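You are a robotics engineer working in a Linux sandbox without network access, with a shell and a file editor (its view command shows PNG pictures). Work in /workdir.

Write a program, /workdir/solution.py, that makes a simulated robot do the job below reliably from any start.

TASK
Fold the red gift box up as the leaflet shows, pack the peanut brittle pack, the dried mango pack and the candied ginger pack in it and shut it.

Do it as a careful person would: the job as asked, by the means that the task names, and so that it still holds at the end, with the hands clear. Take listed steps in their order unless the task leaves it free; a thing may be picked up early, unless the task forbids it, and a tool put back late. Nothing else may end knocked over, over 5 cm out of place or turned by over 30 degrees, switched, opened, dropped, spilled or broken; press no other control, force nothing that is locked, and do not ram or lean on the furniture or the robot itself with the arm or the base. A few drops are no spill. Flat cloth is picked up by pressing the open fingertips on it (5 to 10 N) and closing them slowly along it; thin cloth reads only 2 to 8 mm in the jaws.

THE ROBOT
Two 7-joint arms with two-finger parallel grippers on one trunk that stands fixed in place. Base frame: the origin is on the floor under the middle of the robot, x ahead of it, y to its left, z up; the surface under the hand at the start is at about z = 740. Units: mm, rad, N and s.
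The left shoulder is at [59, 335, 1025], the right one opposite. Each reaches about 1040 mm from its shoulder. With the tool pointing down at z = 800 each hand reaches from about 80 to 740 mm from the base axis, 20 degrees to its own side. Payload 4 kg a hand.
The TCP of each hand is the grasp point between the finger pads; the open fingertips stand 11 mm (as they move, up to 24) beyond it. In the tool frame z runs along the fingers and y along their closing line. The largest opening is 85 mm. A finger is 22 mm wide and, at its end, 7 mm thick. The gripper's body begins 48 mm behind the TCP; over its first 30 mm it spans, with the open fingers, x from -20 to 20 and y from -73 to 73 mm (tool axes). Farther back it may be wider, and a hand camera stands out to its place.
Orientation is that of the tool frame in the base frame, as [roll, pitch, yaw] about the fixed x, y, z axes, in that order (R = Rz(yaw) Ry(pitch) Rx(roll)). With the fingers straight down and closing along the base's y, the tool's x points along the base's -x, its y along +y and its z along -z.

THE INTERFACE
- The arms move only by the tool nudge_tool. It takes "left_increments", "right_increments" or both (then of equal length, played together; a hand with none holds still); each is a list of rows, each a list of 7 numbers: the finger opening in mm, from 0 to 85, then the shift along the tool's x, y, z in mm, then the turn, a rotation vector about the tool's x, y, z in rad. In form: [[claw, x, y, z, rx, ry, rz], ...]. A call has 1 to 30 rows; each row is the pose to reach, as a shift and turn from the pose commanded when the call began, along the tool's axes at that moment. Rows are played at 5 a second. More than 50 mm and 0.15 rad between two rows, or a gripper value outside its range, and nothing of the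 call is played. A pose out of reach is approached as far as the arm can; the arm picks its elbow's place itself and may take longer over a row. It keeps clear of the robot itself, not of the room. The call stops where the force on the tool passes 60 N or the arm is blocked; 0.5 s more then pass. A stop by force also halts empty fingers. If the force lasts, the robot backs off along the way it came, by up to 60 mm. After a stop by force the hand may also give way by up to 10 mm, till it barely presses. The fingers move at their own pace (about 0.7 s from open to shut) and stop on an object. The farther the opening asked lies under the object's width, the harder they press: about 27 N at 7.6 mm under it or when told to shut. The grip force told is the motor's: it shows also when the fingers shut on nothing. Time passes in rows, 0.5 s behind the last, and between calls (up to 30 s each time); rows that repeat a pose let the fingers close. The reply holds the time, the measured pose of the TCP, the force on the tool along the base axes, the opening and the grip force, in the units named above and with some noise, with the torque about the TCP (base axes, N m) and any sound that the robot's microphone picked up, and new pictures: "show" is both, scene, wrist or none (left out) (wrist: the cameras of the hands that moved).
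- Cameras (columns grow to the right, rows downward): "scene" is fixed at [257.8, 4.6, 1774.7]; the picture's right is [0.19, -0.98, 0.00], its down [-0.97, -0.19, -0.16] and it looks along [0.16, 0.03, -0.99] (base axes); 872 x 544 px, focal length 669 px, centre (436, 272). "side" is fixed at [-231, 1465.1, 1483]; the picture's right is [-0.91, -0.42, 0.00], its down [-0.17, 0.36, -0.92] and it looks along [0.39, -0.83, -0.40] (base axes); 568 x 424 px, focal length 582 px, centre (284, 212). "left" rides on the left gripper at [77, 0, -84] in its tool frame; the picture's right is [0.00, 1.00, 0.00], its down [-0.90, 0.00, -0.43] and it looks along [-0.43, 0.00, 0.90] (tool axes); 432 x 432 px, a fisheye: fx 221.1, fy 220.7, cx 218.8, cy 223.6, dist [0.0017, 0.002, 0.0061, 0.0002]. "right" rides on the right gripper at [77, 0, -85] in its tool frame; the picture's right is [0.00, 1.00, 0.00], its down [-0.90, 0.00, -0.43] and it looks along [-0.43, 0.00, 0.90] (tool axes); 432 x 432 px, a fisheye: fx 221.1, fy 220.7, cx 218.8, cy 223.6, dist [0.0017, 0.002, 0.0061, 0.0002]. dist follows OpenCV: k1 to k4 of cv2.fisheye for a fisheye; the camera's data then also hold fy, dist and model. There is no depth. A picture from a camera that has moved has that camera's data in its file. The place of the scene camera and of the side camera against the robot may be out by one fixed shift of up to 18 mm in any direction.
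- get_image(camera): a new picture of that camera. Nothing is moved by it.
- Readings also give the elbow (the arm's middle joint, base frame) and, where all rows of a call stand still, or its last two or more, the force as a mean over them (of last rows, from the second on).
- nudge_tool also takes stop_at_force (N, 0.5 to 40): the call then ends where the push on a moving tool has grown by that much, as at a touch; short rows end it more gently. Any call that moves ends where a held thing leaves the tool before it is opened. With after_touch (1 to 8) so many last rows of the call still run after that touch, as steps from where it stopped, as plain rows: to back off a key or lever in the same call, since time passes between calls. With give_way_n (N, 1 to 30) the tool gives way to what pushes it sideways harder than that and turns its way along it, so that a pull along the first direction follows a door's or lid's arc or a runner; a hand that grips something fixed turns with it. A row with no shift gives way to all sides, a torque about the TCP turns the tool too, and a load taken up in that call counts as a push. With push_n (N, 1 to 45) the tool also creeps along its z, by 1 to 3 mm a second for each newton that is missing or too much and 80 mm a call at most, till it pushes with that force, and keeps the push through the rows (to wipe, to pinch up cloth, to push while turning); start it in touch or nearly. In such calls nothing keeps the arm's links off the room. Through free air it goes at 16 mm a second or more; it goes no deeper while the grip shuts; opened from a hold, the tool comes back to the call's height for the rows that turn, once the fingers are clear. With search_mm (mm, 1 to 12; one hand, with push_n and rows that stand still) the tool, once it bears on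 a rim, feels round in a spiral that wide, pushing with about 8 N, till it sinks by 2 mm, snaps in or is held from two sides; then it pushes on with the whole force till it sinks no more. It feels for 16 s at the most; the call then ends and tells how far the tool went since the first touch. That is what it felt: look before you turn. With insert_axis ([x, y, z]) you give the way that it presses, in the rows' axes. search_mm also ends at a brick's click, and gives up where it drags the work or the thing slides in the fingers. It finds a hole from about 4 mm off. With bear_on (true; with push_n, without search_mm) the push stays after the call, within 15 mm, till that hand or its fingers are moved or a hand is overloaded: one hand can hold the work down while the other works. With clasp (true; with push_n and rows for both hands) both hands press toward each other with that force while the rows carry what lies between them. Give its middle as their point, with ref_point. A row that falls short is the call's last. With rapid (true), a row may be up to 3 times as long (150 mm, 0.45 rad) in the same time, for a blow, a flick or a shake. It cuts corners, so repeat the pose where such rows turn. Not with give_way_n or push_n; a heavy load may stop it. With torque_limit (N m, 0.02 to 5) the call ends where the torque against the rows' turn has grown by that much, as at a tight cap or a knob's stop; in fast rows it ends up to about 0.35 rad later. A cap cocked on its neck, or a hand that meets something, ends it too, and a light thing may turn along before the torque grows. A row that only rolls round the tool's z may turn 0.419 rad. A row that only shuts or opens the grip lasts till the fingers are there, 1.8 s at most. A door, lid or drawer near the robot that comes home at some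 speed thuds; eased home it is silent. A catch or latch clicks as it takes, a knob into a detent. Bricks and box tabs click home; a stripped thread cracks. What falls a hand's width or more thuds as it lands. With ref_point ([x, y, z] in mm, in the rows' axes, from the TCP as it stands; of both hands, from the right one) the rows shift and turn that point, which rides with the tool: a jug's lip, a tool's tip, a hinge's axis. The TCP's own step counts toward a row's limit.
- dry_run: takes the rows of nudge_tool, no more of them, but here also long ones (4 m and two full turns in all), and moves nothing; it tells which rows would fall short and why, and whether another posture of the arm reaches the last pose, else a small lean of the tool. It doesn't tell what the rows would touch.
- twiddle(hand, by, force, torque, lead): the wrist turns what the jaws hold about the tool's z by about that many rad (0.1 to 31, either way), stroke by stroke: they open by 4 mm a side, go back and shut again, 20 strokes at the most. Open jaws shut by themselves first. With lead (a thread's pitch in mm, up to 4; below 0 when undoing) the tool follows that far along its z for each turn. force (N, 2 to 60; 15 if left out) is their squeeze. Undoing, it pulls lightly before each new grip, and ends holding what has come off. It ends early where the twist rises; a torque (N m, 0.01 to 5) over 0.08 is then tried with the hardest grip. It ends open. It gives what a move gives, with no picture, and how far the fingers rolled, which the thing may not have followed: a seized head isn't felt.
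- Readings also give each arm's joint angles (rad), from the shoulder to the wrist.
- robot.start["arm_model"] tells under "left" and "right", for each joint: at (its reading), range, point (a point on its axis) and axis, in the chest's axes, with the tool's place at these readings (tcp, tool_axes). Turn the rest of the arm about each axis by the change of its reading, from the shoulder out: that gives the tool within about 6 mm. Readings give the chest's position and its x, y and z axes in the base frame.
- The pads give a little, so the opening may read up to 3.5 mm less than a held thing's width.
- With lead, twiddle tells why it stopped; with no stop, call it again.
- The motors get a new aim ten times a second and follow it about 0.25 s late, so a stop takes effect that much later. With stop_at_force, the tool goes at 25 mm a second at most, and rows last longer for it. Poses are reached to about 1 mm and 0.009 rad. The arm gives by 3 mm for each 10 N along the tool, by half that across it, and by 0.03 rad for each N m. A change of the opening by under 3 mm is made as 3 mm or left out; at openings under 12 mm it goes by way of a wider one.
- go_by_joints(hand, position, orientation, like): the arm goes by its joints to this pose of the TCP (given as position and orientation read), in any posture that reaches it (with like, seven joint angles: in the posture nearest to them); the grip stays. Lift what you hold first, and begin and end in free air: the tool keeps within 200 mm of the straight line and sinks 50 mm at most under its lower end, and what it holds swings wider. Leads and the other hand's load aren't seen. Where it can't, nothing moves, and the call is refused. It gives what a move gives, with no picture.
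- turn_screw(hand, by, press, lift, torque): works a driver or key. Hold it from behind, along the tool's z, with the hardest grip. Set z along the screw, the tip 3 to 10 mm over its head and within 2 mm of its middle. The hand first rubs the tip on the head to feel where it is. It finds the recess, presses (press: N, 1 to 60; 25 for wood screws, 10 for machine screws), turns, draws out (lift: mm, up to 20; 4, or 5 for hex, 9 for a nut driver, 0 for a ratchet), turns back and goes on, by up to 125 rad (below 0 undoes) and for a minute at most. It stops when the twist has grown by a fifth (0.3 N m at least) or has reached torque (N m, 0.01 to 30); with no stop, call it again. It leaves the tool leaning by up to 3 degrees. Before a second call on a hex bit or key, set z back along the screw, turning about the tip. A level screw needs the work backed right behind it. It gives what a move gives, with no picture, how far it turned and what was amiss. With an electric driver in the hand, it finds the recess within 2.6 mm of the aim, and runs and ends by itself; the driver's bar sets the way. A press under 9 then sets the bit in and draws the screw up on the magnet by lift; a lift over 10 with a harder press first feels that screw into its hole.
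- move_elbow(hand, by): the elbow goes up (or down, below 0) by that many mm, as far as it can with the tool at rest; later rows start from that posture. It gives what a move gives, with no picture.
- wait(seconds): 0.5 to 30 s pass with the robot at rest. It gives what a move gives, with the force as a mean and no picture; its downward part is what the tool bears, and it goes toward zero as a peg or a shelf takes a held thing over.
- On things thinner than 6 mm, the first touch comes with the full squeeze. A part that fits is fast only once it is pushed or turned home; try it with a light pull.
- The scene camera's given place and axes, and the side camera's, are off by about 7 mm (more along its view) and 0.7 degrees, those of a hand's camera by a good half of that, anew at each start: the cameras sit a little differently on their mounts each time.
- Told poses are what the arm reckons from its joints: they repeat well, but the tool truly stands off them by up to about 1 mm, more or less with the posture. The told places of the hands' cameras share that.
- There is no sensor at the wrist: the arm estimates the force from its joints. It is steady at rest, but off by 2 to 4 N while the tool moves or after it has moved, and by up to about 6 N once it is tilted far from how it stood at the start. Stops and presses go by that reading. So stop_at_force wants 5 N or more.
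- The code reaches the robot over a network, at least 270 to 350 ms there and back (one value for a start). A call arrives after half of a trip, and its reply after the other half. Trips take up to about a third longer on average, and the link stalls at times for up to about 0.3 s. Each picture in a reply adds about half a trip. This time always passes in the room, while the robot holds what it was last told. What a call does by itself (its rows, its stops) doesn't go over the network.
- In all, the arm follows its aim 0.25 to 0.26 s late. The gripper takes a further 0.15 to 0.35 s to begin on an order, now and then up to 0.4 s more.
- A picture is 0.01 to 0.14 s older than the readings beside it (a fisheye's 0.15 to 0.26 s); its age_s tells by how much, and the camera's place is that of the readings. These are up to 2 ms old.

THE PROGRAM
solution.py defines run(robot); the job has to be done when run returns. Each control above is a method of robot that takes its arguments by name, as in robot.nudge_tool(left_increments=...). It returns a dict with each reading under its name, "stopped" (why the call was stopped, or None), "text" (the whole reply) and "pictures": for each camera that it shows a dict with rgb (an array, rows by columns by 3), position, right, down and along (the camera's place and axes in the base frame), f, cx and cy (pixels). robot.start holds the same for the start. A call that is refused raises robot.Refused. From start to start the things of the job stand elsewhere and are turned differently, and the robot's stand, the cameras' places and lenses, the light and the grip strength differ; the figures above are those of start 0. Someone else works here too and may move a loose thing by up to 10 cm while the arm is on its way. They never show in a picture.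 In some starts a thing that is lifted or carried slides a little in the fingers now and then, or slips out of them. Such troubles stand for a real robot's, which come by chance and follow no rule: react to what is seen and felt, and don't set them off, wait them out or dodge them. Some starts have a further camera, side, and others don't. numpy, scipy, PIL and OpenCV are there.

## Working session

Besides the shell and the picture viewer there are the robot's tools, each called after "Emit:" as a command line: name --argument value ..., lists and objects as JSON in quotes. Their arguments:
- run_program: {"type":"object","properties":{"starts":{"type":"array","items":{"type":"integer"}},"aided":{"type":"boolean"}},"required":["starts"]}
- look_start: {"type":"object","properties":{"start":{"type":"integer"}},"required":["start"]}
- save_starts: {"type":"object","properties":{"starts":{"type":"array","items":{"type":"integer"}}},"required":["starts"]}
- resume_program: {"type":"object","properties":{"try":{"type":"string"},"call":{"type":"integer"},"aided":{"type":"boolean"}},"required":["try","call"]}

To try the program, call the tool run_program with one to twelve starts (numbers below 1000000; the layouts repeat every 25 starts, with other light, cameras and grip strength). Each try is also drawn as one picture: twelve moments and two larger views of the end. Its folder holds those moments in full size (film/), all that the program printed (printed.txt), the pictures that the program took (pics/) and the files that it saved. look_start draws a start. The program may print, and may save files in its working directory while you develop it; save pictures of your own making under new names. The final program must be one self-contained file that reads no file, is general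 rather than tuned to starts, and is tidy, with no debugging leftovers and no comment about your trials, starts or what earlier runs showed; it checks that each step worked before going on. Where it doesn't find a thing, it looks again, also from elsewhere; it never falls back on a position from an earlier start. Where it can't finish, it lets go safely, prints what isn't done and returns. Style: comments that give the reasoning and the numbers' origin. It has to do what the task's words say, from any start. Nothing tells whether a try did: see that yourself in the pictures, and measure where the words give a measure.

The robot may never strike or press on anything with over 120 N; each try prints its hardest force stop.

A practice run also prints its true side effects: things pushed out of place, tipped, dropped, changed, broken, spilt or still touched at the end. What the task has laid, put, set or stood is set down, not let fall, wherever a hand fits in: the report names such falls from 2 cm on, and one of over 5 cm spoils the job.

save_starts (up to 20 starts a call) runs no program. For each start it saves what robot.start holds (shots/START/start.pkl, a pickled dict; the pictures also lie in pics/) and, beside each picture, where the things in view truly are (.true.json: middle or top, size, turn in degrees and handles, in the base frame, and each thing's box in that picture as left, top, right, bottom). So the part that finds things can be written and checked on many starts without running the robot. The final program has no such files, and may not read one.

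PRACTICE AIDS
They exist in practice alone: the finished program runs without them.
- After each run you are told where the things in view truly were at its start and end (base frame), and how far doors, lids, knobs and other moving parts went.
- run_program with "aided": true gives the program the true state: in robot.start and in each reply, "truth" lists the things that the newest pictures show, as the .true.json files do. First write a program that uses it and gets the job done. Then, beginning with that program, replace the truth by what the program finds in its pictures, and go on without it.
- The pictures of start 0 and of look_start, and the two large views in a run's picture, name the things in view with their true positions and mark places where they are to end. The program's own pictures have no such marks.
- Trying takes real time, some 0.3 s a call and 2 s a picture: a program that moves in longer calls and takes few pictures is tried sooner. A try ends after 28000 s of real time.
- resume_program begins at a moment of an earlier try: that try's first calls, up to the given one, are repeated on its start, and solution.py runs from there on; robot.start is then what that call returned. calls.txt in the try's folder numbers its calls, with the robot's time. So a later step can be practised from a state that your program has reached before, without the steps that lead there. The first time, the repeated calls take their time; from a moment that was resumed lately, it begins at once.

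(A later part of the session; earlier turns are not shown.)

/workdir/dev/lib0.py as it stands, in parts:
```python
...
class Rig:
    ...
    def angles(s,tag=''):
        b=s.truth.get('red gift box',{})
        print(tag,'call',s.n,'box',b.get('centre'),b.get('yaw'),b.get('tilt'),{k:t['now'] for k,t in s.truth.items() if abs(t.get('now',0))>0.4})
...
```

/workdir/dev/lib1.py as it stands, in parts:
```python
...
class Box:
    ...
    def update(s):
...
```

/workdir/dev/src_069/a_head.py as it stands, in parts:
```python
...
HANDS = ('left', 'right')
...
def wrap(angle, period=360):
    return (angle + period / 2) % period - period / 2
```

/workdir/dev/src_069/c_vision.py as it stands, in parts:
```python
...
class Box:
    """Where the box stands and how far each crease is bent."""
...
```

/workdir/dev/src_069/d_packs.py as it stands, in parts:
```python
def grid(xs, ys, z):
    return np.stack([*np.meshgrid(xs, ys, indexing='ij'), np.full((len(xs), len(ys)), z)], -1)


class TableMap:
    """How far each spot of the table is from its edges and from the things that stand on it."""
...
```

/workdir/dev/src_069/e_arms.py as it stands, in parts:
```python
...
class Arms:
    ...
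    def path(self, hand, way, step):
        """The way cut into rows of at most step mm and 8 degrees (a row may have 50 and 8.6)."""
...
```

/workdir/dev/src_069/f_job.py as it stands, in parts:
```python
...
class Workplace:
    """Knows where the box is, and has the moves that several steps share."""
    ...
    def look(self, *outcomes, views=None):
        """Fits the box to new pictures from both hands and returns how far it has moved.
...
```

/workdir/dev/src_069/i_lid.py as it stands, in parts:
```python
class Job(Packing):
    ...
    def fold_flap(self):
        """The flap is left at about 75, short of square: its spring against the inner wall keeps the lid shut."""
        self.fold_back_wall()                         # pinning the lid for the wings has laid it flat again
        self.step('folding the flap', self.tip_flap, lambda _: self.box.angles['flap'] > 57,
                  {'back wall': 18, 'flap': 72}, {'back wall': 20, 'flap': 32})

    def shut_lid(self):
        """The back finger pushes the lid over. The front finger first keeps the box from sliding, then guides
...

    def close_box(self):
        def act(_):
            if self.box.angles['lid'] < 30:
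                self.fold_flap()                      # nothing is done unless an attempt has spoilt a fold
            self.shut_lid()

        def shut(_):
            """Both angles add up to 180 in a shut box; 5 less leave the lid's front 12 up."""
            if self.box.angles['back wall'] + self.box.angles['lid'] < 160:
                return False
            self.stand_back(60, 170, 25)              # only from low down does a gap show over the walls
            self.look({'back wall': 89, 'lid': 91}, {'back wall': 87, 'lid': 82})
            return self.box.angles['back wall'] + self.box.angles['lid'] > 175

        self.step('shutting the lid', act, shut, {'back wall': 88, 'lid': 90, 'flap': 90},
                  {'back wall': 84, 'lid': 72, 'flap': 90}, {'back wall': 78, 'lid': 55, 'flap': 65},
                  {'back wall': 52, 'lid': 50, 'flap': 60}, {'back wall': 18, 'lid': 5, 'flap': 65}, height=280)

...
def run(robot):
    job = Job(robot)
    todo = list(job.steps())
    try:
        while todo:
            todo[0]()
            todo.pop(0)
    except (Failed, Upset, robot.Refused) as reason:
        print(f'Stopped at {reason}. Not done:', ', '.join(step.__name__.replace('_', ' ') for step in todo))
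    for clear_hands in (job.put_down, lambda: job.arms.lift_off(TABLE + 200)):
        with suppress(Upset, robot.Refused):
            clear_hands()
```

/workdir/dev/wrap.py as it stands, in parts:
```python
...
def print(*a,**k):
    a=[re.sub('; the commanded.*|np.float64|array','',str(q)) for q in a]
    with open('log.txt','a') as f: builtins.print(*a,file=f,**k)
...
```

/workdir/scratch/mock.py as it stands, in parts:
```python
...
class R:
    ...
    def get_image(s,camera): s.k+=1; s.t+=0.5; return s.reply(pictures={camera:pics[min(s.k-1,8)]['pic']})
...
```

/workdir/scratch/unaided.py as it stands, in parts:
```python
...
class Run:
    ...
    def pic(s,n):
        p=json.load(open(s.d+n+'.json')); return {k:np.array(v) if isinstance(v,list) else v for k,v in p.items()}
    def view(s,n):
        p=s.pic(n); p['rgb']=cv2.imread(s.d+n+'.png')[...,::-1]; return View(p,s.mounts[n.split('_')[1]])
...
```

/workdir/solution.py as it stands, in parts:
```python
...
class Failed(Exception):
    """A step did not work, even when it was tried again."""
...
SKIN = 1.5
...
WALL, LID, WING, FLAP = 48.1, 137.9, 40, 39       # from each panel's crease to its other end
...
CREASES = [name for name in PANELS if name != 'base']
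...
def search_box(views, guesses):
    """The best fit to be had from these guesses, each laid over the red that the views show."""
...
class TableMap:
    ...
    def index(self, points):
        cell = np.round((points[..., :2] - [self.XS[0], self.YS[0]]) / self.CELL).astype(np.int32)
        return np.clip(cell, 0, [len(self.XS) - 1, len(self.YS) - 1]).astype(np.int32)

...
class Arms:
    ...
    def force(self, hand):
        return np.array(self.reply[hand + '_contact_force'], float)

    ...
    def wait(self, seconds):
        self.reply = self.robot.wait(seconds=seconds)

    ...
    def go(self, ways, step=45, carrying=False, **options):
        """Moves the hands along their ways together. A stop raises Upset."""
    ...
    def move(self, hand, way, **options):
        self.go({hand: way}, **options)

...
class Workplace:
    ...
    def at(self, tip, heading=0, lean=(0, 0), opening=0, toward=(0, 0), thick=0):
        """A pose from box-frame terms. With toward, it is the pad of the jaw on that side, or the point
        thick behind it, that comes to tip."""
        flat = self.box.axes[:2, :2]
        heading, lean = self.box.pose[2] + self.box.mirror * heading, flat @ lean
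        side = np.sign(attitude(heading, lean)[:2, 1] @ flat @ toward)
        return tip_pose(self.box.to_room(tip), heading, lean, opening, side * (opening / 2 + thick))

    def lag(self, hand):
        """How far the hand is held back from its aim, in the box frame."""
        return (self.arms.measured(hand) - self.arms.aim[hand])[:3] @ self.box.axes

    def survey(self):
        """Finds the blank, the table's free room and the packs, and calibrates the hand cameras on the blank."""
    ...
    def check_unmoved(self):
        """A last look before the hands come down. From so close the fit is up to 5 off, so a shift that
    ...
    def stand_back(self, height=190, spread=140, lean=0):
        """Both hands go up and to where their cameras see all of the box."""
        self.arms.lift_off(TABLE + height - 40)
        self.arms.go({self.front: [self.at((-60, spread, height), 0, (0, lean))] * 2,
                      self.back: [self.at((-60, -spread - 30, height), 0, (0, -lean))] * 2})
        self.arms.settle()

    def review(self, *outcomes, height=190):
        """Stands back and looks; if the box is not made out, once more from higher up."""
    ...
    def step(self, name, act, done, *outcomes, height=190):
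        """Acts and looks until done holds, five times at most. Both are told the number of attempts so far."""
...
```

View /workdir/scratch/m.png

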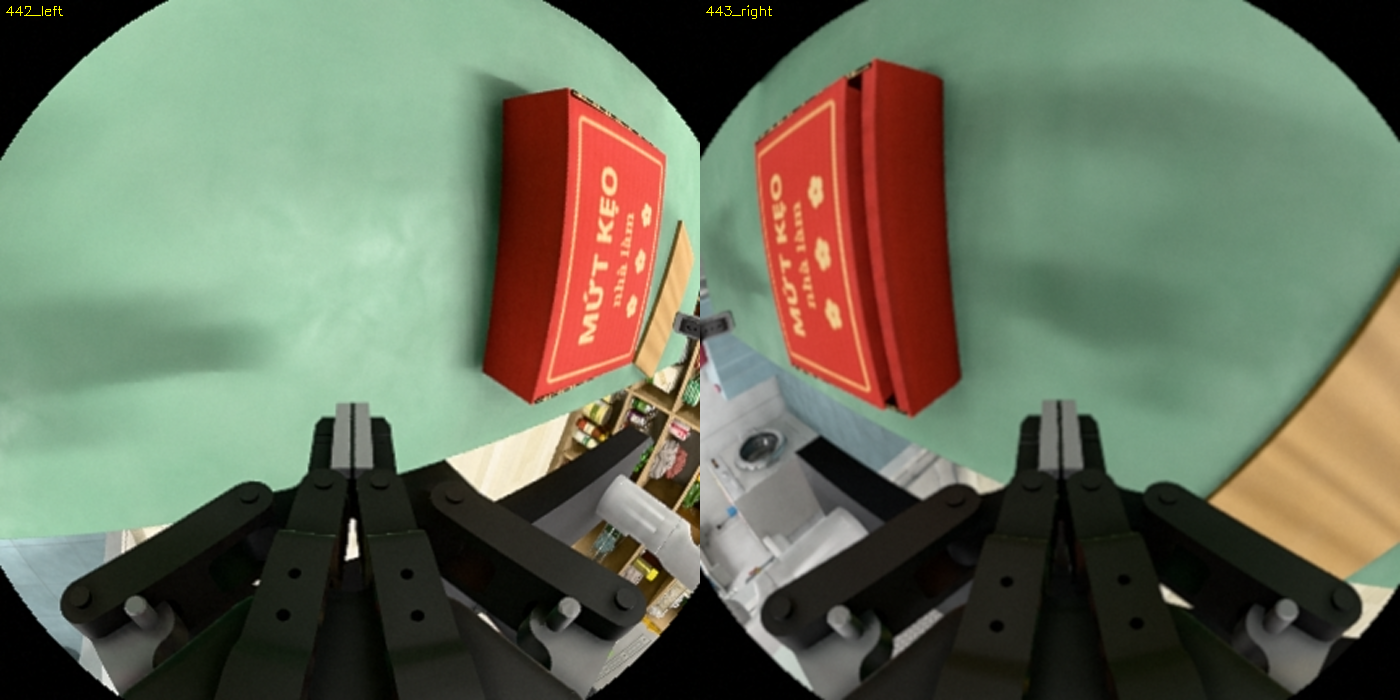

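View /workdir/scratch/a.png

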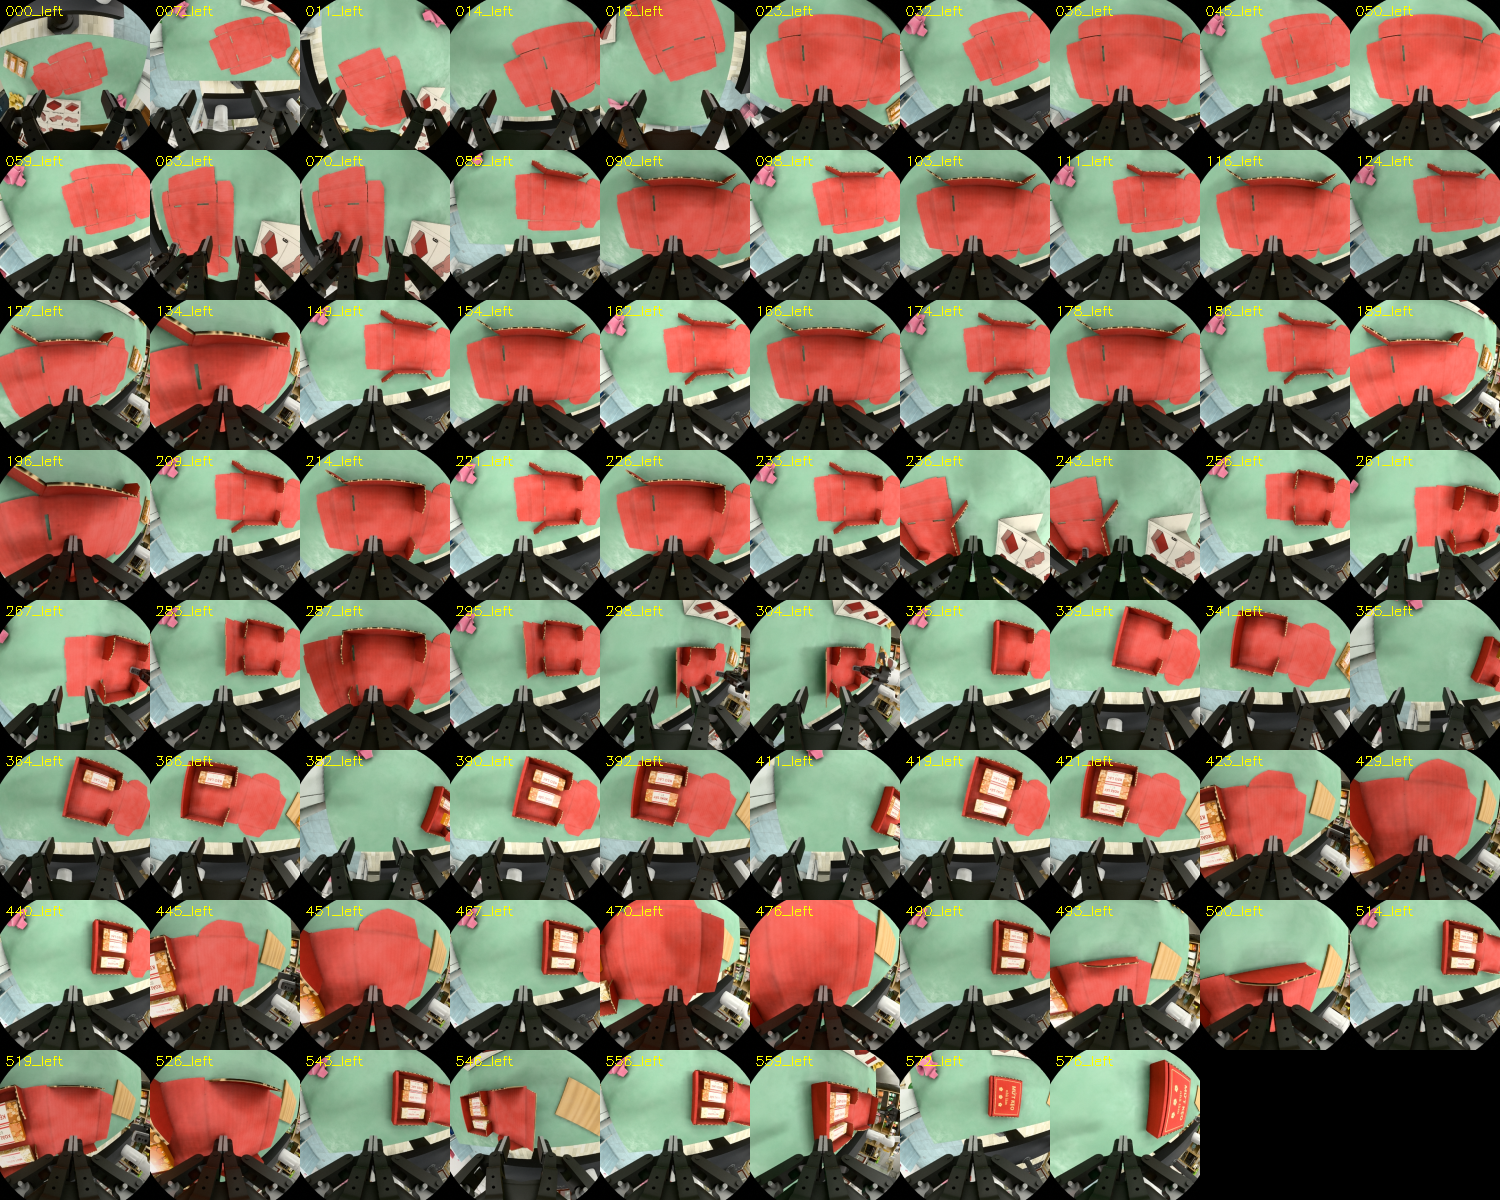

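```bash
cd /workdir && cat dev/from_run.py; cat dev/wrap.py; tail -22 runs/070_start241/calls.txt | awk '{printf "%s | ", $0}'
```

```text
import glob, json
def from_unaided(job,run,upto):
    """the job's state at packing time, rebuilt from the pictures of an unaided run"""
    no=re.search(r'start(\d+)',os.getcwd()).group(1); d='/workdir/runs/%s_start%s/pics/'%(run,no)
    N=sorted([os.path.basename(p)[:-5] for p in glob.glob(d+'*.json') if p.endswith(('left.json','right.json')) and not os.path.basename(p).startswith('000')],key=lambda n:int(n.split('_')[0]))
    def view(n):
        p={k:np.array(v) if isinstance(v,list) else v for k,v in json.load(open(d+n+'.json')).items()}; p['rgb']=cv2.imread(d+n+'.png')[...,::-1]
        return View(p,job.arms.mounts[n.split('_')[1]])
    V=[view(n) for n in N[:8]]
    box=search_box(V[:2],[Box(0,0,y,m) for m in (1,-1) for y in (-60,-20,20,60)]).fitted(V,mounts=list(job.arms.mounts.values()))
    box.pose[2]=wrap(box.pose[2])
    if abs(box.pose[2])>90: box=Box(*box.pose[:2],wrap(box.pose[2],180),-box.mirror)
    job.box,job.table=box,TableMap(V,box); job.front,job.back=HANDS[::box.mirror]; job.board=find_board(V[3],V[1])
    box.angles.update({'front wall':90,'wall top':83,'inner wall':97,**{f'{e} {p}':90 for e in ENDS.values() for p in ('side','front ear')},**{f'{e} back ear':82 for e in ENDS.values()}})
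    job.box=search_box([view(n) for n in N if int(n.split('_')[0]) in upto],[box])
    for h in HANDS: job.arms.aim[h][6]=round(job.arms.aim[h][6])
def packs_true(job,hands=('right',)):
    spy=job.arms.robot; spy.fresh={}
    for h in hands: spy.get_image(camera=h)
    return {k.split()[0]:t for k,t in spy.fresh.items() if k.endswith('pack') or 'board' in k}
def say(job,tag):
    print(tag,' | '.join('%s %s %.0f t%.0f'%(k,np.array(t['centre']).round(),t['yaw'],t.get('tilt',0)) for k,t in packs_true(job).items()))

# ================= dev wrapper =================
import builtins, os, pickle, time, traceback
np.set_printoptions(precision=1, suppress=True, linewidth=170)
def print(*a,**k):
    a=[re.sub('; the commanded.*|np.float64|array','',str(q)) for q in a]
    with open('log.txt','a') as f: builtins.print(*a,file=f,**k)
def dbg(*a):
    with open('dbg.txt','a') as f: builtins.print(*a,file=f)
SHORT={'far':'F','near':'N','side':'s','front':'f','back':'b','ear':'e','wall':'w','lid':'L','wing':'wg','flap':'fl','top':'t','inner':'i'}
def short(n): return ''.join(SHORT.get(w,w) for w in n.split())
class Spy:
    def __init__(s,robot):
        s.r=robot; s.start=robot.start; s.Refused=robot.Refused; s.n=0; s.fresh={}; s.pics=[]; s.looks=[]; s.elbow=(0,''); s.clock=robot.start['clock']
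    def __getattr__(s,name):
        f=getattr(s.r,name)
        def g(**k):
            r=f(**k); s.n+=1; s.clock=r.get('clock',s.clock)
            if r.get('pictures'):
                for t in r.get('truth',[]) or []: s.fresh[t['name'].replace('red gift box ','')]=t
                for c,p in r['pictures'].items(): s.pics.append(dict(n=s.n,cam=c,pic={**p,'rgb':cv2.imencode('.png',p['rgb'])[1]},truth=r.get('truth')))
            extra=[l for l in r['text'].split('\n') if l.startswith('heard') or 'out of reach' in l or 'leant' in l]
            who=[q.name for q in traceback.extract_stack() if q.name not in ('g','go','move','act','<lambda>')][-1]
            if 'left_elbow' in r and name!='get_image':
                with open('joints.txt','a') as fj: builtins.print(s.n,who,*[(h[0],np.round(r[h+'_position']).astype(int).tolist(),np.round(r[h+'_joint angles'],1).tolist(),np.round(r[h+'_elbow']).astype(int).tolist()) for h in HANDS],file=fj)
            if 'left_elbow' in r: s.elbow=max(s.elbow,(r['left_elbow'][1],who))
            if extra: print('  TEXT c%d'%s.n,who,re.sub('approached as far as the arm can: row \\d+ |\\(1 is at the shoulder\\)','',' | '.join(extra))[:110])
            if r.get('stopped'):
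                print('  STOP c%d'%s.n,who,r['stopped'][15:75])
                if 'held thing' not in r['stopped']: dbg('STOP c%d'%s.n,r['text'])
            return r
        return g
def true_state(job):
    T=job.arms.robot.fresh; m=job.box.mirror; ang={}
    for k,t in T.items():
        if 'now' in t:
            n=k.replace('lid wing','wing').replace('lid flap','flap').replace('left','far' if m>0 else 'near').replace('right','near' if m>0 else 'far')
            ang[n]=t['now']
    pts=[]
    for n,p in (('left side',(91.5*m,0)),('right side',(-91.5*m,0)),('front wall',(0,74.1)),('back wall',(0,-74.1))):
        if n in T and 'pivot' in T[n]: pts.append((p,job.box.from_room(T[n]['pivot'])[:2]))
    e=None
    if len(pts)>=3:
        A=np.array([p[0] for p in pts],float); Bq=np.array([p[1] for p in pts],float); a=A-A.mean(0); q=Bq-Bq.mean(0)
        e=np.r_[Bq.mean(0)-A.mean(0),np.degrees(np.arctan2((a[:,0]*q[:,1]-a[:,1]*q[:,0]).sum(),(a*q).sum()))]
    elif 'red gift box' in T: e=job.box.from_room(T['red gift box']['centre'])[:2]
    return e,ang
_look=Workplace.look
def look(s,*o,**k):
    spy=s.arms.robot; V=k.get('views')
    if not V: spy.fresh={}; V=[s.arms.view(h) for h in HANDS]
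    before=s.box.copy(); spy.looks.append(dict(n=spy.n,pose=before.pose,mirror=before.mirror,angles=before.angles,outcomes=o))
    try: moved=_look(s,*o,views=V)
    except Upset: print('  LOOK FAILED c%d'%spy.n); raise
    e,ang=true_state(s); said=s.__dict__.setdefault('said',{}); out=[]
    for n in CREASES:
        a=s.box.angles[n]; t=ang.get(n)
        if abs(a-said.get(n,(0,0))[0])>6 or (t is not None and abs(t-said.get(n,(0,0))[1])>4):
            said[n]=(a,a if t is None else t); out.append('%s=%.0f'%(short(n),a)+('' if t is None else '/%.0f'%t))
    c=s.box.cost(V); line=' c%d t%.0f cost%.2f mv%.0f'%(spy.n,spy.clock,c,moved)+('' if e is None else ' e'+','.join('%.1f'%v for v in e))+' '+' '.join(out)
    dbg(line)
    if o or c>0.12 or moved>5 or (e is not None and np.abs(e).max()>2.5): print(line)
    return moved
Workplace.look=look
def peek(s,tag,hand=None):
    spy=s.arms.robot; spy.fresh={}
    for h in HANDS: spy.get_image(camera=h)
    e,ang=true_state(s); said=s.__dict__.setdefault('peeked',{}); out=[]
    for n,t in ang.items():
        if abs(t-said.get(n,0))>1.5: said[n]=t; out.append('%s=%.0f'%(short(n),t))
    print('  .',tag,'c%d'%spy.n,'e',e,'tilt',spy.fresh.get('red gift box',{}).get('tilt'),*[('F',(s.arms.force(h)@s.box.axes).round().astype(int).tolist(),s.lag(h).round().astype(int).tolist()) for h in ([hand] if hand else (s.front,s.back))],' '.join(out))
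Workplace.peek=peek
def checkpoint(job,name):
    spy=job.arms.robot
    st={k:v for k,v in job.__dict__.items() if k not in ('arms','box','table','missed')}
    pickle.dump(dict(n=spy.n,st=st,box=job.box and (job.box.pose,job.box.mirror,job.box.angles),table=job.table and job.table.__dict__,aim=job.arms.aim,mounts=job.arms.mounts),open('ck_%s.pkl'%name,'wb'))
    with open('cks.txt','a') as f: builtins.print(name,spy.n,'t%.0f'%spy.clock,file=f)
_slide=Workplace.slide
def slide(s,change): print(' slide',s.box.pose,change,'slack %.0f'%s.slack(s.box.pose[None,:2],s.box.pose[2])[0]); _slide(s,change)
Workplace.slide=slide
def jump(job,run,call):
    """state after the look that ended at this call of that run"""
    no=re.search(r'start(\d+)',os.getcwd()).group(1); D=pickle.load(open('/workdir/runs/%s_start%s/data.pkl'%(run,no),'rb'))
    L=[l for l in D['looks'] if l['n']>call][0]; job.box=Box(*L['pose'],L['mirror'],L['angles']); job.arms.robot.n=call
    for h in HANDS: job.arms.aim[h][3]=job.box.pose[2]; job.arms.aim[h]=job.arms.measured(h); job.arms.aim[h][6]=0
def run(robot):
    spy=Spy(robot); job=Job(spy); steps=job.steps(); names=[f.__name__ for f in steps]; k=0
    if RESUME:
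        no=re.search(r'start(\d+)',os.getcwd()).group(1)
        d=pickle.load(open('/workdir/runs/%s_start%s/ck_%s.pkl'%(RESUME[0],no,RESUME[1]),'rb')); k=names.index(RESUME[1])
        job.__dict__.update(d['st']); job.box=Box(*d['box'][0],d['box'][1],d['box'][2]); job.table=TableMap.__new__(TableMap); job.table.__dict__.update(d['table'])
        job.arms.aim,job.arms.mounts,spy.n=d['aim'],d['mounts'],d['n']
        job.table.__dict__.setdefault('left_end',790)
    try:
        if 'experiment' in globals(): k=names.index(experiment(job))
        for f in steps[k:]:
            checkpoint(job,f.__name__)
            if f.__name__==UNTIL: break
            f()
            if f.__name__=='survey': print('box',job.box.pose,job.box.mirror,'board',job.board,'e',true_state(job)[0],'slack %.0f'%job.slack(job.box.pose[None,:2],job.box.pose[2])[0])
        else: print('DONE')
    except Exception as ex:
        print('FAILED',repr(ex)[:200]) if isinstance(ex,(Failed,Upset)) else print(traceback.format_exc()[-700:])
    print('end c%d t%.0f'%(spy.n,spy.clock),'elbow',spy.elbow,'end',job.table and job.table.left_end)
    pickle.dump(dict(pics=spy.pics,mounts=job.arms.mounts,looks=getattr(spy,'looks',[])),open('data.pkl','wb'))
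373 786.6 s get_image | 374 787.0 s get_image | 375 792.2 s nudge_tool | 376 792.5 s get_image | 377 793.1 s get_image | 378 794.9 s nudge_tool | 379 801.8 s nudge_tool | 380 803.0 s nudge_tool | 381 806.4 s nudge_tool | 382 809.0 s nudge_tool | 383 812.5 s nudge_tool | 384 815.6 s nudge_tool | 385 821.4 s wait | 386 824.6 s nudge_tool | 387 827.2 s nudge_tool | 388 831.8 s nudge_tool | 389 832.1 s get_image | 390 832.7 s get_image | 391 836.0 s nudge_tool | 392 836.3 s get_image | 393 836.8 s get_image | 394 838.9 s nudge_tool | 
```

```bash
cd /workdir && cat > scratch/slides.py <<'E'
import sys; sys.path.insert(0,'/workdir/scratch')
import glob,os
exec(''.join(open(f).read() for f in sorted(glob.glob('/workdir/src/*.py'))))
import unaided as U
U.View,U.Box,U.search_box=View,Box,search_box
R=U.Run(sys.argv[1]); V=[R.view(n) for n in R.names[:8]]
box=R.box; box.pose[2]=wrap(box.pose[2])
if abs(box.pose[2])>90: box=Box(*box.pose[:2],wrap(box.pose[2],180),-box.mirror)
W=Workplace.__new__(Workplace); W.box=box; W.table=TableMap(V,box); W.front,W.back=HANDS[::box.mirror]
print('table yaw',W.table.yaw,'left end',W.table.left_end)
shifts = grid(np.arange(-200, 201, 4), np.arange(-250, 251, 10), 0).reshape(-1, 3)[:, :2]
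def plan(self):
    options=[]
    for yaw in self.table.yaw + np.arange(-15, 16, 3):
        slack = self.slack(self.box.pose[:2] + shifts, yaw)
        merit = np.minimum(slack, 14) - 0.02 * (np.hypot(*shifts.T) + 4 * abs(yaw - self.box.pose[2]))
        options.append((merit.max(), slack[merit.argmax()], *shifts[merit.argmax()], yaw - self.box.pose[2]))
    _, best, *change = max(options)
    return 'slack %.1f best %.1f'%(self.slack(self.box.pose[None, :2], self.box.pose[2])[0],best),np.array(change)
print(W.box.pose,*plan(W))
lim=int(sys.argv[2])
for a,b in zip(R.names[8::2],R.names[9::2]):
    if int(a.split('_')[0])>lim: break
    if R.pic(a)['position'][2]<1010: continue
    views=[R.view(a),R.view(b)]
    outs=[{f'{e} side':83,f'{e} front ear':-40,f'{e} back ear':-40} for e in ('far','near') if W.box.angles[e+' side']<20][:1]
    if not outs: outs=[{f'{e} {w} ear':82 for e in ('far','near')} for w in ('back','front') if W.box.angles[f'far {w} ear']<20][:1]
    try: W.look(*outs,views=views)
    except Upset as u: print(u)
    print(a,W.box.pose,*plan(W))
E
python3 scratch/slides.py 070_start236 262
```

```text
table yaw 0.006427558806525579 left end 689.0
[508.9 187.8  20.4] slack -43.4 best 11.2 [  0.   20.  -35.4]
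032_left [510.3 205.4   5.4] slack -11.8 best 10.8 [ -4.    0.  -20.4]
045_left [506.7 205.1  -0.9] slack -9.5 best 10.8 [  0.    0.  -14.1]
059_left [506.8 204.9  -3.1] slack -7.5 best 10.8 [  0.    0.  -11.9]
085_left [507.2 204.1  -2.7] slack -7.0 best 10.8 [  0.    0.  -12.3]
098_left [506.5 204.7  -7.4] slack -6.0 best 10.8 [ 0.   0.  -7.6]
111_left [505.6 204.7 -10.3] slack -10.8 best 12.0 [ 0.   0.  -4.6]
124_left [505.8 205.1 -10.4] slack -10.8 best 12.0 [ 0.   0.  -4.6]
149_left [506.8 205.   -9.5] slack -8.4 best 10.8 [ 0.   0.  -5.5]
162_left [506.8 205.4 -11.4] slack -10.8 best 10.8 [ 0.   0.  -3.6]
174_left [506.7 205.5 -11.5] slack -8.4 best 10.8 [ 0.   0.  -3.5]
186_left [506.7 205.8 -12.1] slack -4.2 best 10.8 [ 0.   0.  -2.9]
209_left [505.8 206.6 -12. ] slack -4.2 best 12.0 [ 0.  0. -3.]
221_left [505.8 206.5 -12.1] slack -4.2 best 12.0 [ 0.   0.  -2.9]
233_left [505.9 206.7 -12.3] slack -3.0 best 12.0 [ 0.   0.  -2.6]
256_left [505.3 205.8 -12.3] slack -3.0 best 12.0 [ 0.   0.  -2.7]
```

```bash
cd /workdir && cat > dev/exp7.py <<'E'
def lid_state(job,tag):
    spy=job.arms.robot; spy.fresh={}
    for h in HANDS: spy.get_image(camera=h)
    T=spy.fresh
    print(tag,'t%.0f'%spy.clock,{k:(T[k].get('now'),T[k]['centre'][2]) for k in ('back wall','lid','lid flap') if k in T})
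def experiment(job):
    arms=job.arms
    job.box=Box(522,139,4,-1); job.front,job.back=HANDS[::-1]
    for h in HANDS: arms.aim[h][6]=0
    job.stand_back()
    lid_state(job,'start')
    for _ in range(2): arms.wait(30); lid_state(job,'wait')
    for dwell,z in ((3,46),(20,44)):
        arms.move(job.back,[job.at((0,30,90),0,(0,-15))]); arms.move(job.back,[job.at((0,30,62),0,(0,-15))]+[job.at((0,30,z),0,(0,-15))]*2,step=4)
        arms.wait(dwell); lid_state(job,'pressed'); print(arms.force(job.back),job.lag(job.back))
        arms.move(job.back,[job.at((0,30,64),0,(0,-15))],step=1.5); job.stand_back(); lid_state(job,'let go')
        arms.wait(15); lid_state(job,'later')
    raise Failed('end')
E
{ cat src/*.py; echo "UNTIL=None; RESUME=None"; cat dev/wrap.py dev/exp7.py; } > solution.py
```

```text
(no output)
```

Emit:
resume_program --try "070_start241" --call 394 --aided true

```text
start 241: the program ran to its end; ended at 992 s after 35 calls; force stops 0; side effects: none; picture: runs/071_start241/film.png
truly, at the start (base frame, mm): red gift box middle [502.0, 254.0, 741.0], turned -7.0 degrees; peanut brittle pack middle [403.0, -176.0, 758.0], turned -109.0 degrees; red gift box inside top [503.0, 256.0, 743.0], turned -7.0 degrees; dried mango pack middle [477.0, -202.0, 758.0], turned -109.0 degrees; candied ginger pack middle [550.0, -228.0, 758.0], turned -109.0 degrees; sweets board middle [477.0, -202.0, 744.0], turned -109.0 degrees; red gift box front wall middle [490.0, 157.0, 741.0], turned to -0.0 degrees (shut 90.0, open 0.0); red gift box wall top middle [487.0, 130.0, 741.0], turned to -0.0 degrees (shut 90.0, open 0.0); red gift box inner wall middle [483.0, 103.0, 741.0], turned to 0.0 degrees (shut 90.0, open 0.0);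 red gift box right front ear middle [604.0, 141.0, 741.0], turned to -0.0 degrees (shut 90.0, open 0.0); red gift box right side middle [617.0, 240.0, 741.0], turned to 0.0 degrees (shut 90.0, open 0.0); red gift box left front ear middle [375.0, 170.0, 741.0], turned to -0.0 degrees (shut 90.0, open 0.0); red gift box left side middle [388.0, 269.0, 741.0], turned to 0.0 degrees (shut 90.0, open 0.0); red gift box back wall middle [515.0, 352.0, 741.0], turned to -0.0 degrees (shut 90.0, open 0.0); red gift box right back ear middle [629.0, 337.0, 741.0], turned to 0.0 degrees (shut 90.0, open 0.0); red gift box left back ear middle [400.0, 366.0, 741.0], turned to 0.0 degrees (shut 90.0, open 0.0)
truly, at the end (base frame, mm): red gift box middle [522.0, 138.0, 741.0], turned 4.0 degrees; peanut brittle pack middle [572.0, 149.0, 753.0], turned -86.0 degrees; red gift box inside top [522.0, 140.0, 743.0], turned 4.0 degrees; dried mango pack middle [530.0, 143.0, 753.0], turned -86.0 degrees; candied ginger pack middle [466.0, 139.0, 753.0], turned -85.0 degrees; red gift box wall top middle [527.0, 67.0, 790.0], turned to 87.6 degrees (shut 90.0, open 0.0); red gift box left front ear middle [465.0, 63.0, 766.0], turned to 89.6 degrees (shut 90.0, open 0.0); red gift box front wall middle [528.0, 64.0, 766.0], turned to 89.4 degrees (shut 90.0, open 0.0); red gift box inner wall middle [527.0, 71.0, 766.0], turned to 91.5 degrees (shut 90.0, open 0.0); red gift box left back ear middle [452.0, 204.0, 766.0], turned to 89.4 degrees (shut 90.0, open 0.0); red gift box lid flap middle [527.0, 75.0, 764.0], turned to 84.7 degrees (shut 90.0, open 0.0); red gift box back wall middle [517.0, 213.0, 766.0], turned to 87.6 degrees (shut 90.0, open 0.0); red gift box lid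 middle [522.0, 145.0, 786.0], turned to 95.0 degrees (shut 90.0, open 0.0); red gift box right front ear middle [590.0, 72.0, 766.0], turned to 89.6 degrees (shut 90.0, open 0.0); red gift box left side middle [431.0, 131.0, 766.0], turned to 89.7 degrees (shut 90.0, open 0.0); red gift box left lid wing middle [436.0, 136.0, 768.0], turned to 93.9 degrees (shut 90.0, open 0.0)
truly, parts that move: red gift box front wall turns from 90 (shut) to 0 (open) degrees: -0 at the start, -0.1 to 90.6 on the way, 89.4 at the end; red gift box wall top turns from 90 (shut) to 0 (open) degrees: -0 at the start, -0 to 89.5 on the way, 87.6 at the end; red gift box inner wall turns from 90 (shut) to 0 (open) degrees: 0 at the start, 0 to 125.3 on the way, 91.5 at the end; red gift box right front ear turns from 90 (shut) to 0 (open) degrees: -0 at the start, -73.3 to 147.8 on the way, 89.6 at the end; red gift box right side turns from 90 (shut) to 0 (open) degrees: 0 at the start, 0 to 159.2 on the way, 89.7 at the end; red gift box left front ear turns from 90 (shut) to 0 (open) degrees: -0 at the start, -75.5 to 147.6 on the way, 89.6 at the end; red gift box left side turns from 90 (shut) to 0 (open) degrees: 0 at the start, 0 to 159.9 on the way, 89.7 at the end; red gift box back wall turns from 90 (shut) to 0 (open) degrees: -0 at the start, -0.9 to 90.5 on the way, 87.6 at the end
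```

```bash
cd /workdir; cat runs/071_start241/log.txt
```

```text
start t841 {'back wall': (87.1, 766.0), 'lid': (89.8, 793.0), 'lid flap': (89.2, 777.0)}
wait t873 {'back wall': (87.1, 766.0), 'lid': (89.8, 793.0), 'lid flap': (89.2, 777.0)}
wait t904 {'back wall': (87.1, 766.0), 'lid': (89.8, 793.0), 'lid flap': (89.2, 777.0)}
pressed t915 {'lid': (95.2, 786.0), 'lid flap': (84.5, 763.0)}
[ 0.6 -2.6  2.1] [-1.2  1.1  1. ]
let go t922 {'back wall': (87.6, 766.0), 'lid': (95.2, 786.0), 'lid flap': (84.5, 763.0)}
later t939 {'back wall': (87.6, 766.0), 'lid': (95.2, 786.0), 'lid flap': (84.5, 763.0)}
pressed t966 {'lid': (94.9, 786.0), 'lid flap': (84.8, 763.0)}
[-0.1 -1.8  4. ] [-1.   1.1  2.5]
let go t975 {'back wall': (87.6, 766.0), 'lid': (95.0, 786.0), 'lid flap': (84.7, 764.0)}
later t991 {'back wall': (87.6, 766.0), 'lid': (95.0, 786.0), 'lid flap': (84.7, 764.0)}
FAILED Failed('end')
end c35 t991 elbow (235.0, 'wait') end None
```

```bash
cd /workdir; cat > scratch/lidsum.py <<'E'
import sys; sys.path.insert(0,'/workdir/scratch')
import glob,os
exec(''.join(open(f).read() for f in sorted(glob.glob('/workdir/src/*.py'))))
import unaided as U
U.View,U.Box,U.search_box=View,Box,search_box
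T=dict(zip(range(220,242),[179.8,180.4,180.1,179.9,179.9,179.9,180.3,180.4,182.6,179.7,180,179.9,178.9,182.7,179.8,179.3,179.4,179.5,180.1,179.9,178.9,176.9]))
def one(d):
    R=U.Run(os.path.basename(d)); box=R.box; box.pose[2]=wrap(box.pose[2])
    if abs(box.pose[2])>90: box=Box(*box.pose[:2],wrap(box.pose[2],180),-box.mirror)
    box.angles=dict.fromkeys(CREASES,90.); box.angles.update({'wall top':83,'inner wall':97,'back wall':88})
    V=[R.view(n) for n in R.names[-4:-2]]
    W=Workplace.__new__(Workplace); W.box=search_box(V,[Box(0,0,y,box.mirror,box.angles) for y in (-15,0,15)])
    W.look({'back wall': 88, 'lid': 90, 'flap': 90},views=V); a=W.box.angles['back wall']+W.box.angles['lid']
    W.look({'back wall': 89, 'lid': 91}, {'back wall': 87, 'lid': 82},views=[R.view(n) for n in R.names[-2:]])
    n=int(d[-3:]); return '%d true %.1f high %.1f low %.1f'%(n,T.get(n,0),a,W.box.angles['back wall']+W.box.angles['lid'])
from multiprocessing import Pool
print('\n'.join(Pool(6).map(one,sorted(glob.glob('/workdir/runs/'+sys.argv[1])))))
E
OMP_NUM_THREADS=1 python3 scratch/lidsum.py '0[67][90]_start2*'
cat > dev/exp8.py <<'E'
def slide(self, change, forces=(16,16), step=25, tag=''):
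        arms = self.arms
        spots = {self.front: (20, 2 * SKIN), self.back: (-205, 2 * SKIN)}
        def fingers(*heights):
            return {hand: [self.at((0, y, top + z)) for z in heights] for hand, (y, top) in spots.items()}
        self.stand_back(); arms.go(fingers(110, 70)); self.check_unmoved()
        arms.go(fingers(7, 7))
        free = {hand: arms.force(hand) for hand in HANDS}
        arms.go(fingers(-8, -8), step=5)
        F=lambda:[((arms.force(h)-free[h])@self.box.axes).round().astype(int).tolist()+self.lag(h).round().astype(int).tolist() for h in spots]
        f0=F()
        depths = {hand: np.clip(8 * f / max(arms.force(hand)[2] - free[hand][2], 1), 4, 20) for hand,f in zip(spots,forces)}
        start, asked = self.box.pose, change
        change = change + np.r_[5 * change[:2] / max(np.hypot(*change[:2]), 10), np.clip(change[2] / 2, -3, 3)]
        ways = {hand: [] for hand in HANDS}
        for part in np.linspace(0, 1, 11):
            self.box.pose = start + change * part
            for hand in HANDS: ways[hand] += fingers(-depths[hand])[hand]
        arms.go(ways, step=step); f1=F()
        self.review()
        print('SLIDE',forces,'asked',asked,'got',self.box.pose-start,'depths',np.array(list(depths.values())),'\n   down',f0,'\n   end',f1)
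def experiment(job):
    job.survey()
    for forces in ((16,16),(10,20),(8,14),(20,20),(10,26)):
        for goal in ((507,205,-12),(507,205,12)):
            slide(job,np.array(goal)-job.box.pose,forces)
    raise Failed('end')
E
{ cat src/*.py; echo "UNTIL=None; RESUME=None"; cat dev/wrap.py dev/exp8.py; } > solution.py
```

```text
215 true 0.0 high 183.4 low 150.5
220 true 179.8 high 176.9 low 179.1
221 true 180.4 high 170.9 low 179.9
222 true 180.1 high 173.7 low 181.7
223 true 179.9 high 177.1 low 177.9
224 true 179.9 high 178.4 low 178.7
225 true 179.9 high 174.6 low 178.3
226 true 180.3 high 179.0 low 178.4
227 true 180.4 high 175.9 low 178.9
228 true 182.6 high 178.0 low 181.1
229 true 179.7 high 178.8 low 178.8
230 true 180.0 high 184.9 low 179.0
231 true 179.9 high 176.6 low 178.4
232 true 178.9 high 175.7 low 184.6
233 true 182.7 high 189.9 low 178.7
234 true 179.8 high 183.0 low 180.2
235 true 179.3 high 172.8 low 178.8
236 true 179.4 high 176.9 low 178.8
237 true 179.5 high 177.0 low 180.2
238 true 180.1 high 176.5 low 179.1
239 true 179.9 high 176.6 low 179.6
240 true 178.9 high 171.5 low 178.6
241 true 176.9 high 176.8 low 177.3
```

Emit:
run_program --starts '[236]' --aided true

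```text
start 236: the program ran to its end; ended at 203 s after 125 calls; force stops 0; side effects: none; picture: runs/072_start236/film.png
truly, at the start (base frame, mm): red gift box middle [508.0, 188.0, 741.0], turned -160.0 degrees; peanut brittle pack middle [481.0, -170.0, 758.0], turned 151.0 degrees; red gift box inside top [509.0, 186.0, 743.0], turned -160.0 degrees; dried mango pack middle [443.0, -239.0, 758.0], turned 151.0 degrees; candied ginger pack middle [405.0, -307.0, 758.0], turned 151.0 degrees; sweets board middle [443.0, -239.0, 744.0], turned 151.0 degrees; red gift box lid flap middle [606.0, -74.0, 741.0], turned to 0.0 degrees (shut 90.0, open 0.0); red gift box right lid wing middle [478.0, -31.0, 741.0], turned to 0.0 degrees (shut 90.0, open 0.0); red gift box right side middle [400.0, 148.0, 741.0], turned to 0.0 degrees (shut 90.0, open 0.0); red gift box right front ear middle [365.0, 241.0, 741.0], turned to -0.0 degrees (shut 90.0, open 0.0); red gift box front wall middle [474.0, 280.0, 741.0], turned to -0.0 degrees (shut 90.0, open 0.0); red gift box right back ear middle [434.0, 56.0, 741.0], turned to 0.0 degrees (shut 90.0, open 0.0); red gift box wall top middle [464.0, 306.0, 741.0], turned to -0.0 degrees (shut 90.0, open 0.0); red gift box lid middle [575.0, 9.0, 741.0], turned to -0.0 degrees (shut 90.0, open 0.0); red gift box back wall middle [543.0, 96.0, 741.0], turned to -0.0 degrees (shut 90.0, open 0.0); red gift box inner wall middle [455.0, 331.0, 741.0], turned to 0.0 degrees (shut 90.0, open 0.0)
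truly, at the end (base frame, mm): red gift box middle [516.0, 208.0, 742.0], turned -172.0 degrees; peanut brittle pack middle [481.0, -170.0, 758.0], turned 151.0 degrees; red gift box inside top [517.0, 206.0, 743.0], turned -172.0 degrees; dried mango pack middle [443.0, -239.0, 758.0], turned 151.0 degrees; candied ginger pack middle [405.0, -307.0, 758.0], turned 151.0 degrees; red gift box lid middle [545.0, 18.0, 742.0], turned to 0.0 degrees (shut 90.0, open 0.0); red gift box right front ear middle [387.0, 289.0, 742.0], turned to 0.0 degrees (shut 90.0, open 0.0); red gift box right lid wing middle [441.0, 0.0, 742.0], turned to 0.1 degrees (shut 90.0, open 0.0); red gift box wall top middle [498.0, 332.0, 742.0], turned to -0.0 degrees (shut 90.0, open 0.0); red gift box inner wall middle [494.0, 359.0, 742.0], turned to -0.0 degrees (shut 90.0, open 0.0); red gift box front wall middle [502.0, 305.0, 742.0], turned to 0.0 degrees (shut 90.0, open 0.0); red gift box back wall middle [531.0, 110.0, 742.0], turned to -0.0 degrees (shut 90.0, open 0.0); red gift box right back ear middle [417.0, 94.0, 742.0], turned to 0.0 degrees (shut 90.0, open 0.0); red gift box lid flap middle [558.0, -69.0, 742.0], turned to 0.1 degrees (shut 90.0, open 0.0); red gift box right side middle [402.0, 191.0, 742.0], turned to 0.0 degrees (shut 90.0, open 0.0); red gift box left lid wing middle [649.0, 31.0, 742.0], turned to 0.1 degrees (shut 90.0, open 0.0)
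truly, parts that move: red gift box lid flap turns from 90 (shut) to 0 (open) degrees: 0 at the start, 0 to 0.1 on the way, 0.1 at the end; red gift box right lid wing turns from 90 (shut) to 0 (open) degrees: 0 at the start, 0 to 0.1 on the way, 0.1 at the end; red gift box right side turns from 90 (shut) to 0 (open) degrees: 0 at the start, 0 to 0 on the way, 0 at the end; red gift box right front ear turns from 90 (shut) to 0 (open) degrees: -0 at the start, -0 to -0 on the way, 0 at the end; red gift box front wall turns from 90 (shut) to 0 (open) degrees: -0 at the start, -0 to -0 on the way, 0 at the end; red gift box right back ear turns from 90 (shut) to 0 (open) degrees: 0 at the start, 0 to 0 on the way, 0 at the end; red gift box wall top turns from 90 (shut) to 0 (open) degrees: -0 at the start, -0 to -0 on the way, -0 at the end; red gift box lid turns from 90 (shut) to 0 (open) degrees: -0 at the start, -0 to -0 on the way, 0 at the end
```

```bash
cd /workdir && cat runs/072_start236/log.txt
```

```text
 c26 t56 cost0.01 mv106 e-0.5,-0.2,0.0 
SLIDE (16, 16) asked [ -2.   17.2 -32.5] got [ -3.1  17.7 -17.1] depths [8.4 9.1] 
   down [[0, 3, 15, -1, 1, 7], [-6, -2, 14, 0, 0, 9]] 
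   end [[-3, -2, 15, 1, -3, 8], [8, -1, 12, 8, 2, 10]]
 c37 t73 cost0.02 mv33 e-0.5,-0.2,-0.1 
SLIDE (16, 16) asked [ 1.  -0.3  8.7] got [5.7 0.5 5.5] depths [8.2 7.7] 
   down [[-3, 3, 16, 0, 0, 7], [-6, -4, 17, 0, 0, 8]] 
   end [[4, 1, 13, 4, 0, 8], [-10, -1, 14, -2, 2, 8]]
 c48 t88 cost0.01 mv54 e-0.4,-0.5,-0.1 
SLIDE (10, 20) asked [ -4.6  -0.6 -20.8] got [-10.4   2.  -13.8] depths [ 5.5 12.1] 
   down [[-2, 2, 14, 0, 0, 8], [-6, -2, 13, 1, 0, 8]] 
   end [[-5, 1, 10, 0, 0, 5], [8, -3, 17, 10, 3, 13]]
 c59 t105 cost0.02 mv37 e-0.1,0.2,-0.0 
SLIDE (10, 20) asked [ 5.8 -2.5 16.9] got [14.5 -1.4 13.1] depths [ 5.1 11.3] 
   down [[-3, 1, 16, 0, 0, 7], [-2, -3, 14, -1, 1, 8]] 
   end [[1, 1, 9, 3, 0, 5], [-10, 1, 20, -2, 4, 12]]
 c70 t121 cost0.01 mv52 e-0.3,-0.2,-0.0 
SLIDE (8, 14) asked [ -8.6  -0.9 -20.2] got [-14.    0.4 -13.9] depths [4.7 8.4] 
   down [[-3, 2, 14, 0, 0, 7], [-5, -2, 13, 0, 1, 8]] 
   end [[1, 4, 8, 0, 0, 4], [6, -1, 12, 6, 2, 9]]
 c81 t136 cost0.02 mv38 e-0.5,-0.3,0.1 
SLIDE (8, 14) asked [ 5.3 -1.2 17.7] got [12.5 -0.3 13.4] depths [4.  7.4] 
   down [[-2, 2, 17, 0, 0, 7], [-3, -4, 15, 0, 0, 8]] 
   end [[1, 1, 6, 2, 0, 4], [-5, 3, 15, -1, 2, 8]]
 c92 t152 cost0.01 mv92 e-0.6,0.0,-0.1 
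SLIDE (20, 20) asked [ -7.4  -0.8 -19.7] got [-6.9 -1.2 -7.6] depths [10.5 12. ] 
   down [[-1, 1, 15, 0, 1, 7], [-4, -2, 13, 0, 1, 9]] 
   end [[1, 0, 19, 2, 0, 10], [8, 0, 17, 10, 3, 13]]
 c103 t169 cost0.02 mv39 e-0.6,0.1,0.1 
SLIDE (20, 20) asked [-0.4  0.6 11.8] got [5.7 2.2 7.8] depths [10.4 11.2] 
   down [[-4, 0, 15, 0, 1, 7], [-4, -3, 14, 0, 1, 8]] 
   end [[5, -1, 15, 6, 0, 10], [-11, 1, 18, -2, 3, 12]]
 c114 t185 cost0.01 mv50 e-0.6,-0.3,-0.2 
SLIDE (10, 26) asked [ -6.1  -1.5 -19.9] got [-12.8   0.5 -13.7] depths [ 6.  15.2] 
   down [[-3, 2, 13, 0, 1, 7], [-3, -3, 14, 0, 1, 9]] 
   end [[-3, 3, 9, 0, 1, 5], [11, -1, 22, 12, 4, 16]]
 c125 t202 cost0.02 mv37 e-0.7,0.0,0.1 
SLIDE (10, 26) asked [ 6.7 -1.9 17.7] got [16.6  0.9 14.2] depths [ 5.  13.2] 
   down [[-2, 0, 16, 0, 0, 7], [-4, -3, 16, 0, 0, 8]] 
   end [[2, 0, 5, 2, 0, 5], [-11, -1, 24, -1, 4, 14]]
FAILED Failed('end')
end c125 t202 elbow (435.0, 'survey') end 689.0
```

```bash
cd /workdir && cat scratch/sub.py && python3 - <<'E'
import re
p='src/i_lid.py'; s=open(p).read()
a=s.index("    def close_box(self):"); b=s.index("        self.step('shutting the lid'")
s=s[:a]+'''    def press_lid(self):
        """As the back wall springs back, the lid's front can ride up. A touch of some 3 N takes it down, and it stays."""
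        above, near, level = (self.at((0, 30, WALL + 2 * SKIN + z), 0, (0, 15)) for z in (40, 14, -1))
        self.arms.move(self.front, [above, near])
        self.arms.move(self.front, [level, level, level, near], step=2)

    def close_box(self):
        def closure():
            """180 in a shut box; each degree less leaves the lid's front 2.4 up."""
            return self.box.angles['back wall'] + self.box.angles['lid']

        def act(_):
            if closure() > 175:
                self.press_lid()
                return
            if self.box.angles['lid'] < 30:
                self.fold_flap()                      # nothing is done unless an attempt has spoilt a fold
            self.shut_lid()

        def shut(attempts):
            if closure() < 160:
                return False
            self.stand_back(60, 170, 25)              # only from low down does a gap show over the walls
            self.look({'back wall': 89, 'lid': 91}, {'back wall': 87, 'lid': 82})
            return closure() > (179 if attempts < 2 else 175)     # the look is 1 or 2 off, so in doubt it is pressed once

'''+s[b:]
s=s.replace("    except (Failed, Upset, robot.Refused) as reason:\n","    except (Failed, Upset, robot.Refused, ValueError) as reason:      # ValueError: a fit had nothing to go on\n")
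open(p,'w').write(s)
E
scratch/build.sh final; awk 'length>130' solution.py; python3 scratch/unused.py; python3 scratch/mock.py 2 | tail -3; diff dev/final_069.py solution.py; cp solution.py dev/final_073.py; cp -r src dev/src_073
```

```text
def sub(f,a,b):
    f='/workdir/'+f; s=open(f).read(); assert s.count(a)==1,(f,a[:70],s.count(a)); open(f,'w').write(s.replace(a,b))
def between(f,a,b,new):
    f='/workdir/'+f; s=open(f).read(); i=s.index(a); j=s.index(b,i) if b else len(s); open(f,'w').write(s[:i]+new+s[j:])
1620 solution.py
unused def run
t 707.3999999999996 {}
1572a1573,1578
>     def press_lid(self):
>         """As the back wall springs back, the lid's front can ride up. A touch of some 3 N takes it down, and it stays."""
>         above, near, level = (self.at((0, 30, WALL + 2 * SKIN + z), 0, (0, 15)) for z in (40, 14, -1))
>         self.arms.move(self.front, [above, near])
>         self.arms.move(self.front, [level, level, level, near], step=2)
> 
1573a1580,1583
>         def closure():
>             """180 in a shut box; each degree less leaves the lid's front 2.4 up."""
>             return self.box.angles['back wall'] + self.box.angles['lid']
> 
1574a1585,1587
>             if closure() > 175:
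>                 self.press_lid()
>                 return
1579,1581c1592,1593
<         def shut(_):
<             """Both angles add up to 180 in a shut box; 5 less leave the lid's front 12 up."""
<             if self.box.angles['back wall'] + self.box.angles['lid'] < 160:
---
>         def shut(attempts):
>             if closure() < 160:
1585c1597
<             return self.box.angles['back wall'] + self.box.angles['lid'] > 175
---
>             return closure() > (179 if attempts < 2 else 175)     # the look is 1 or 2 off, so in doubt it is pressed once
1604c1616
<     except (Failed, Upset, robot.Refused) as reason:
---
>     except (Failed, Upset, robot.Refused, ValueError) as reason:      # ValueError: a fit had nothing to go on
```

```bash
cd /workdir && sed -i 's/(179 if attempts/(181 if attempts/' solution.py && python3 scratch/mock.py 2 | tail -3; cp dev/final_073.py solution.py; cmp solution.py <(cat src/*.py | grep -v "# DEV$") && echo same
```

```text
t 723.3999999999995 {}
same
```

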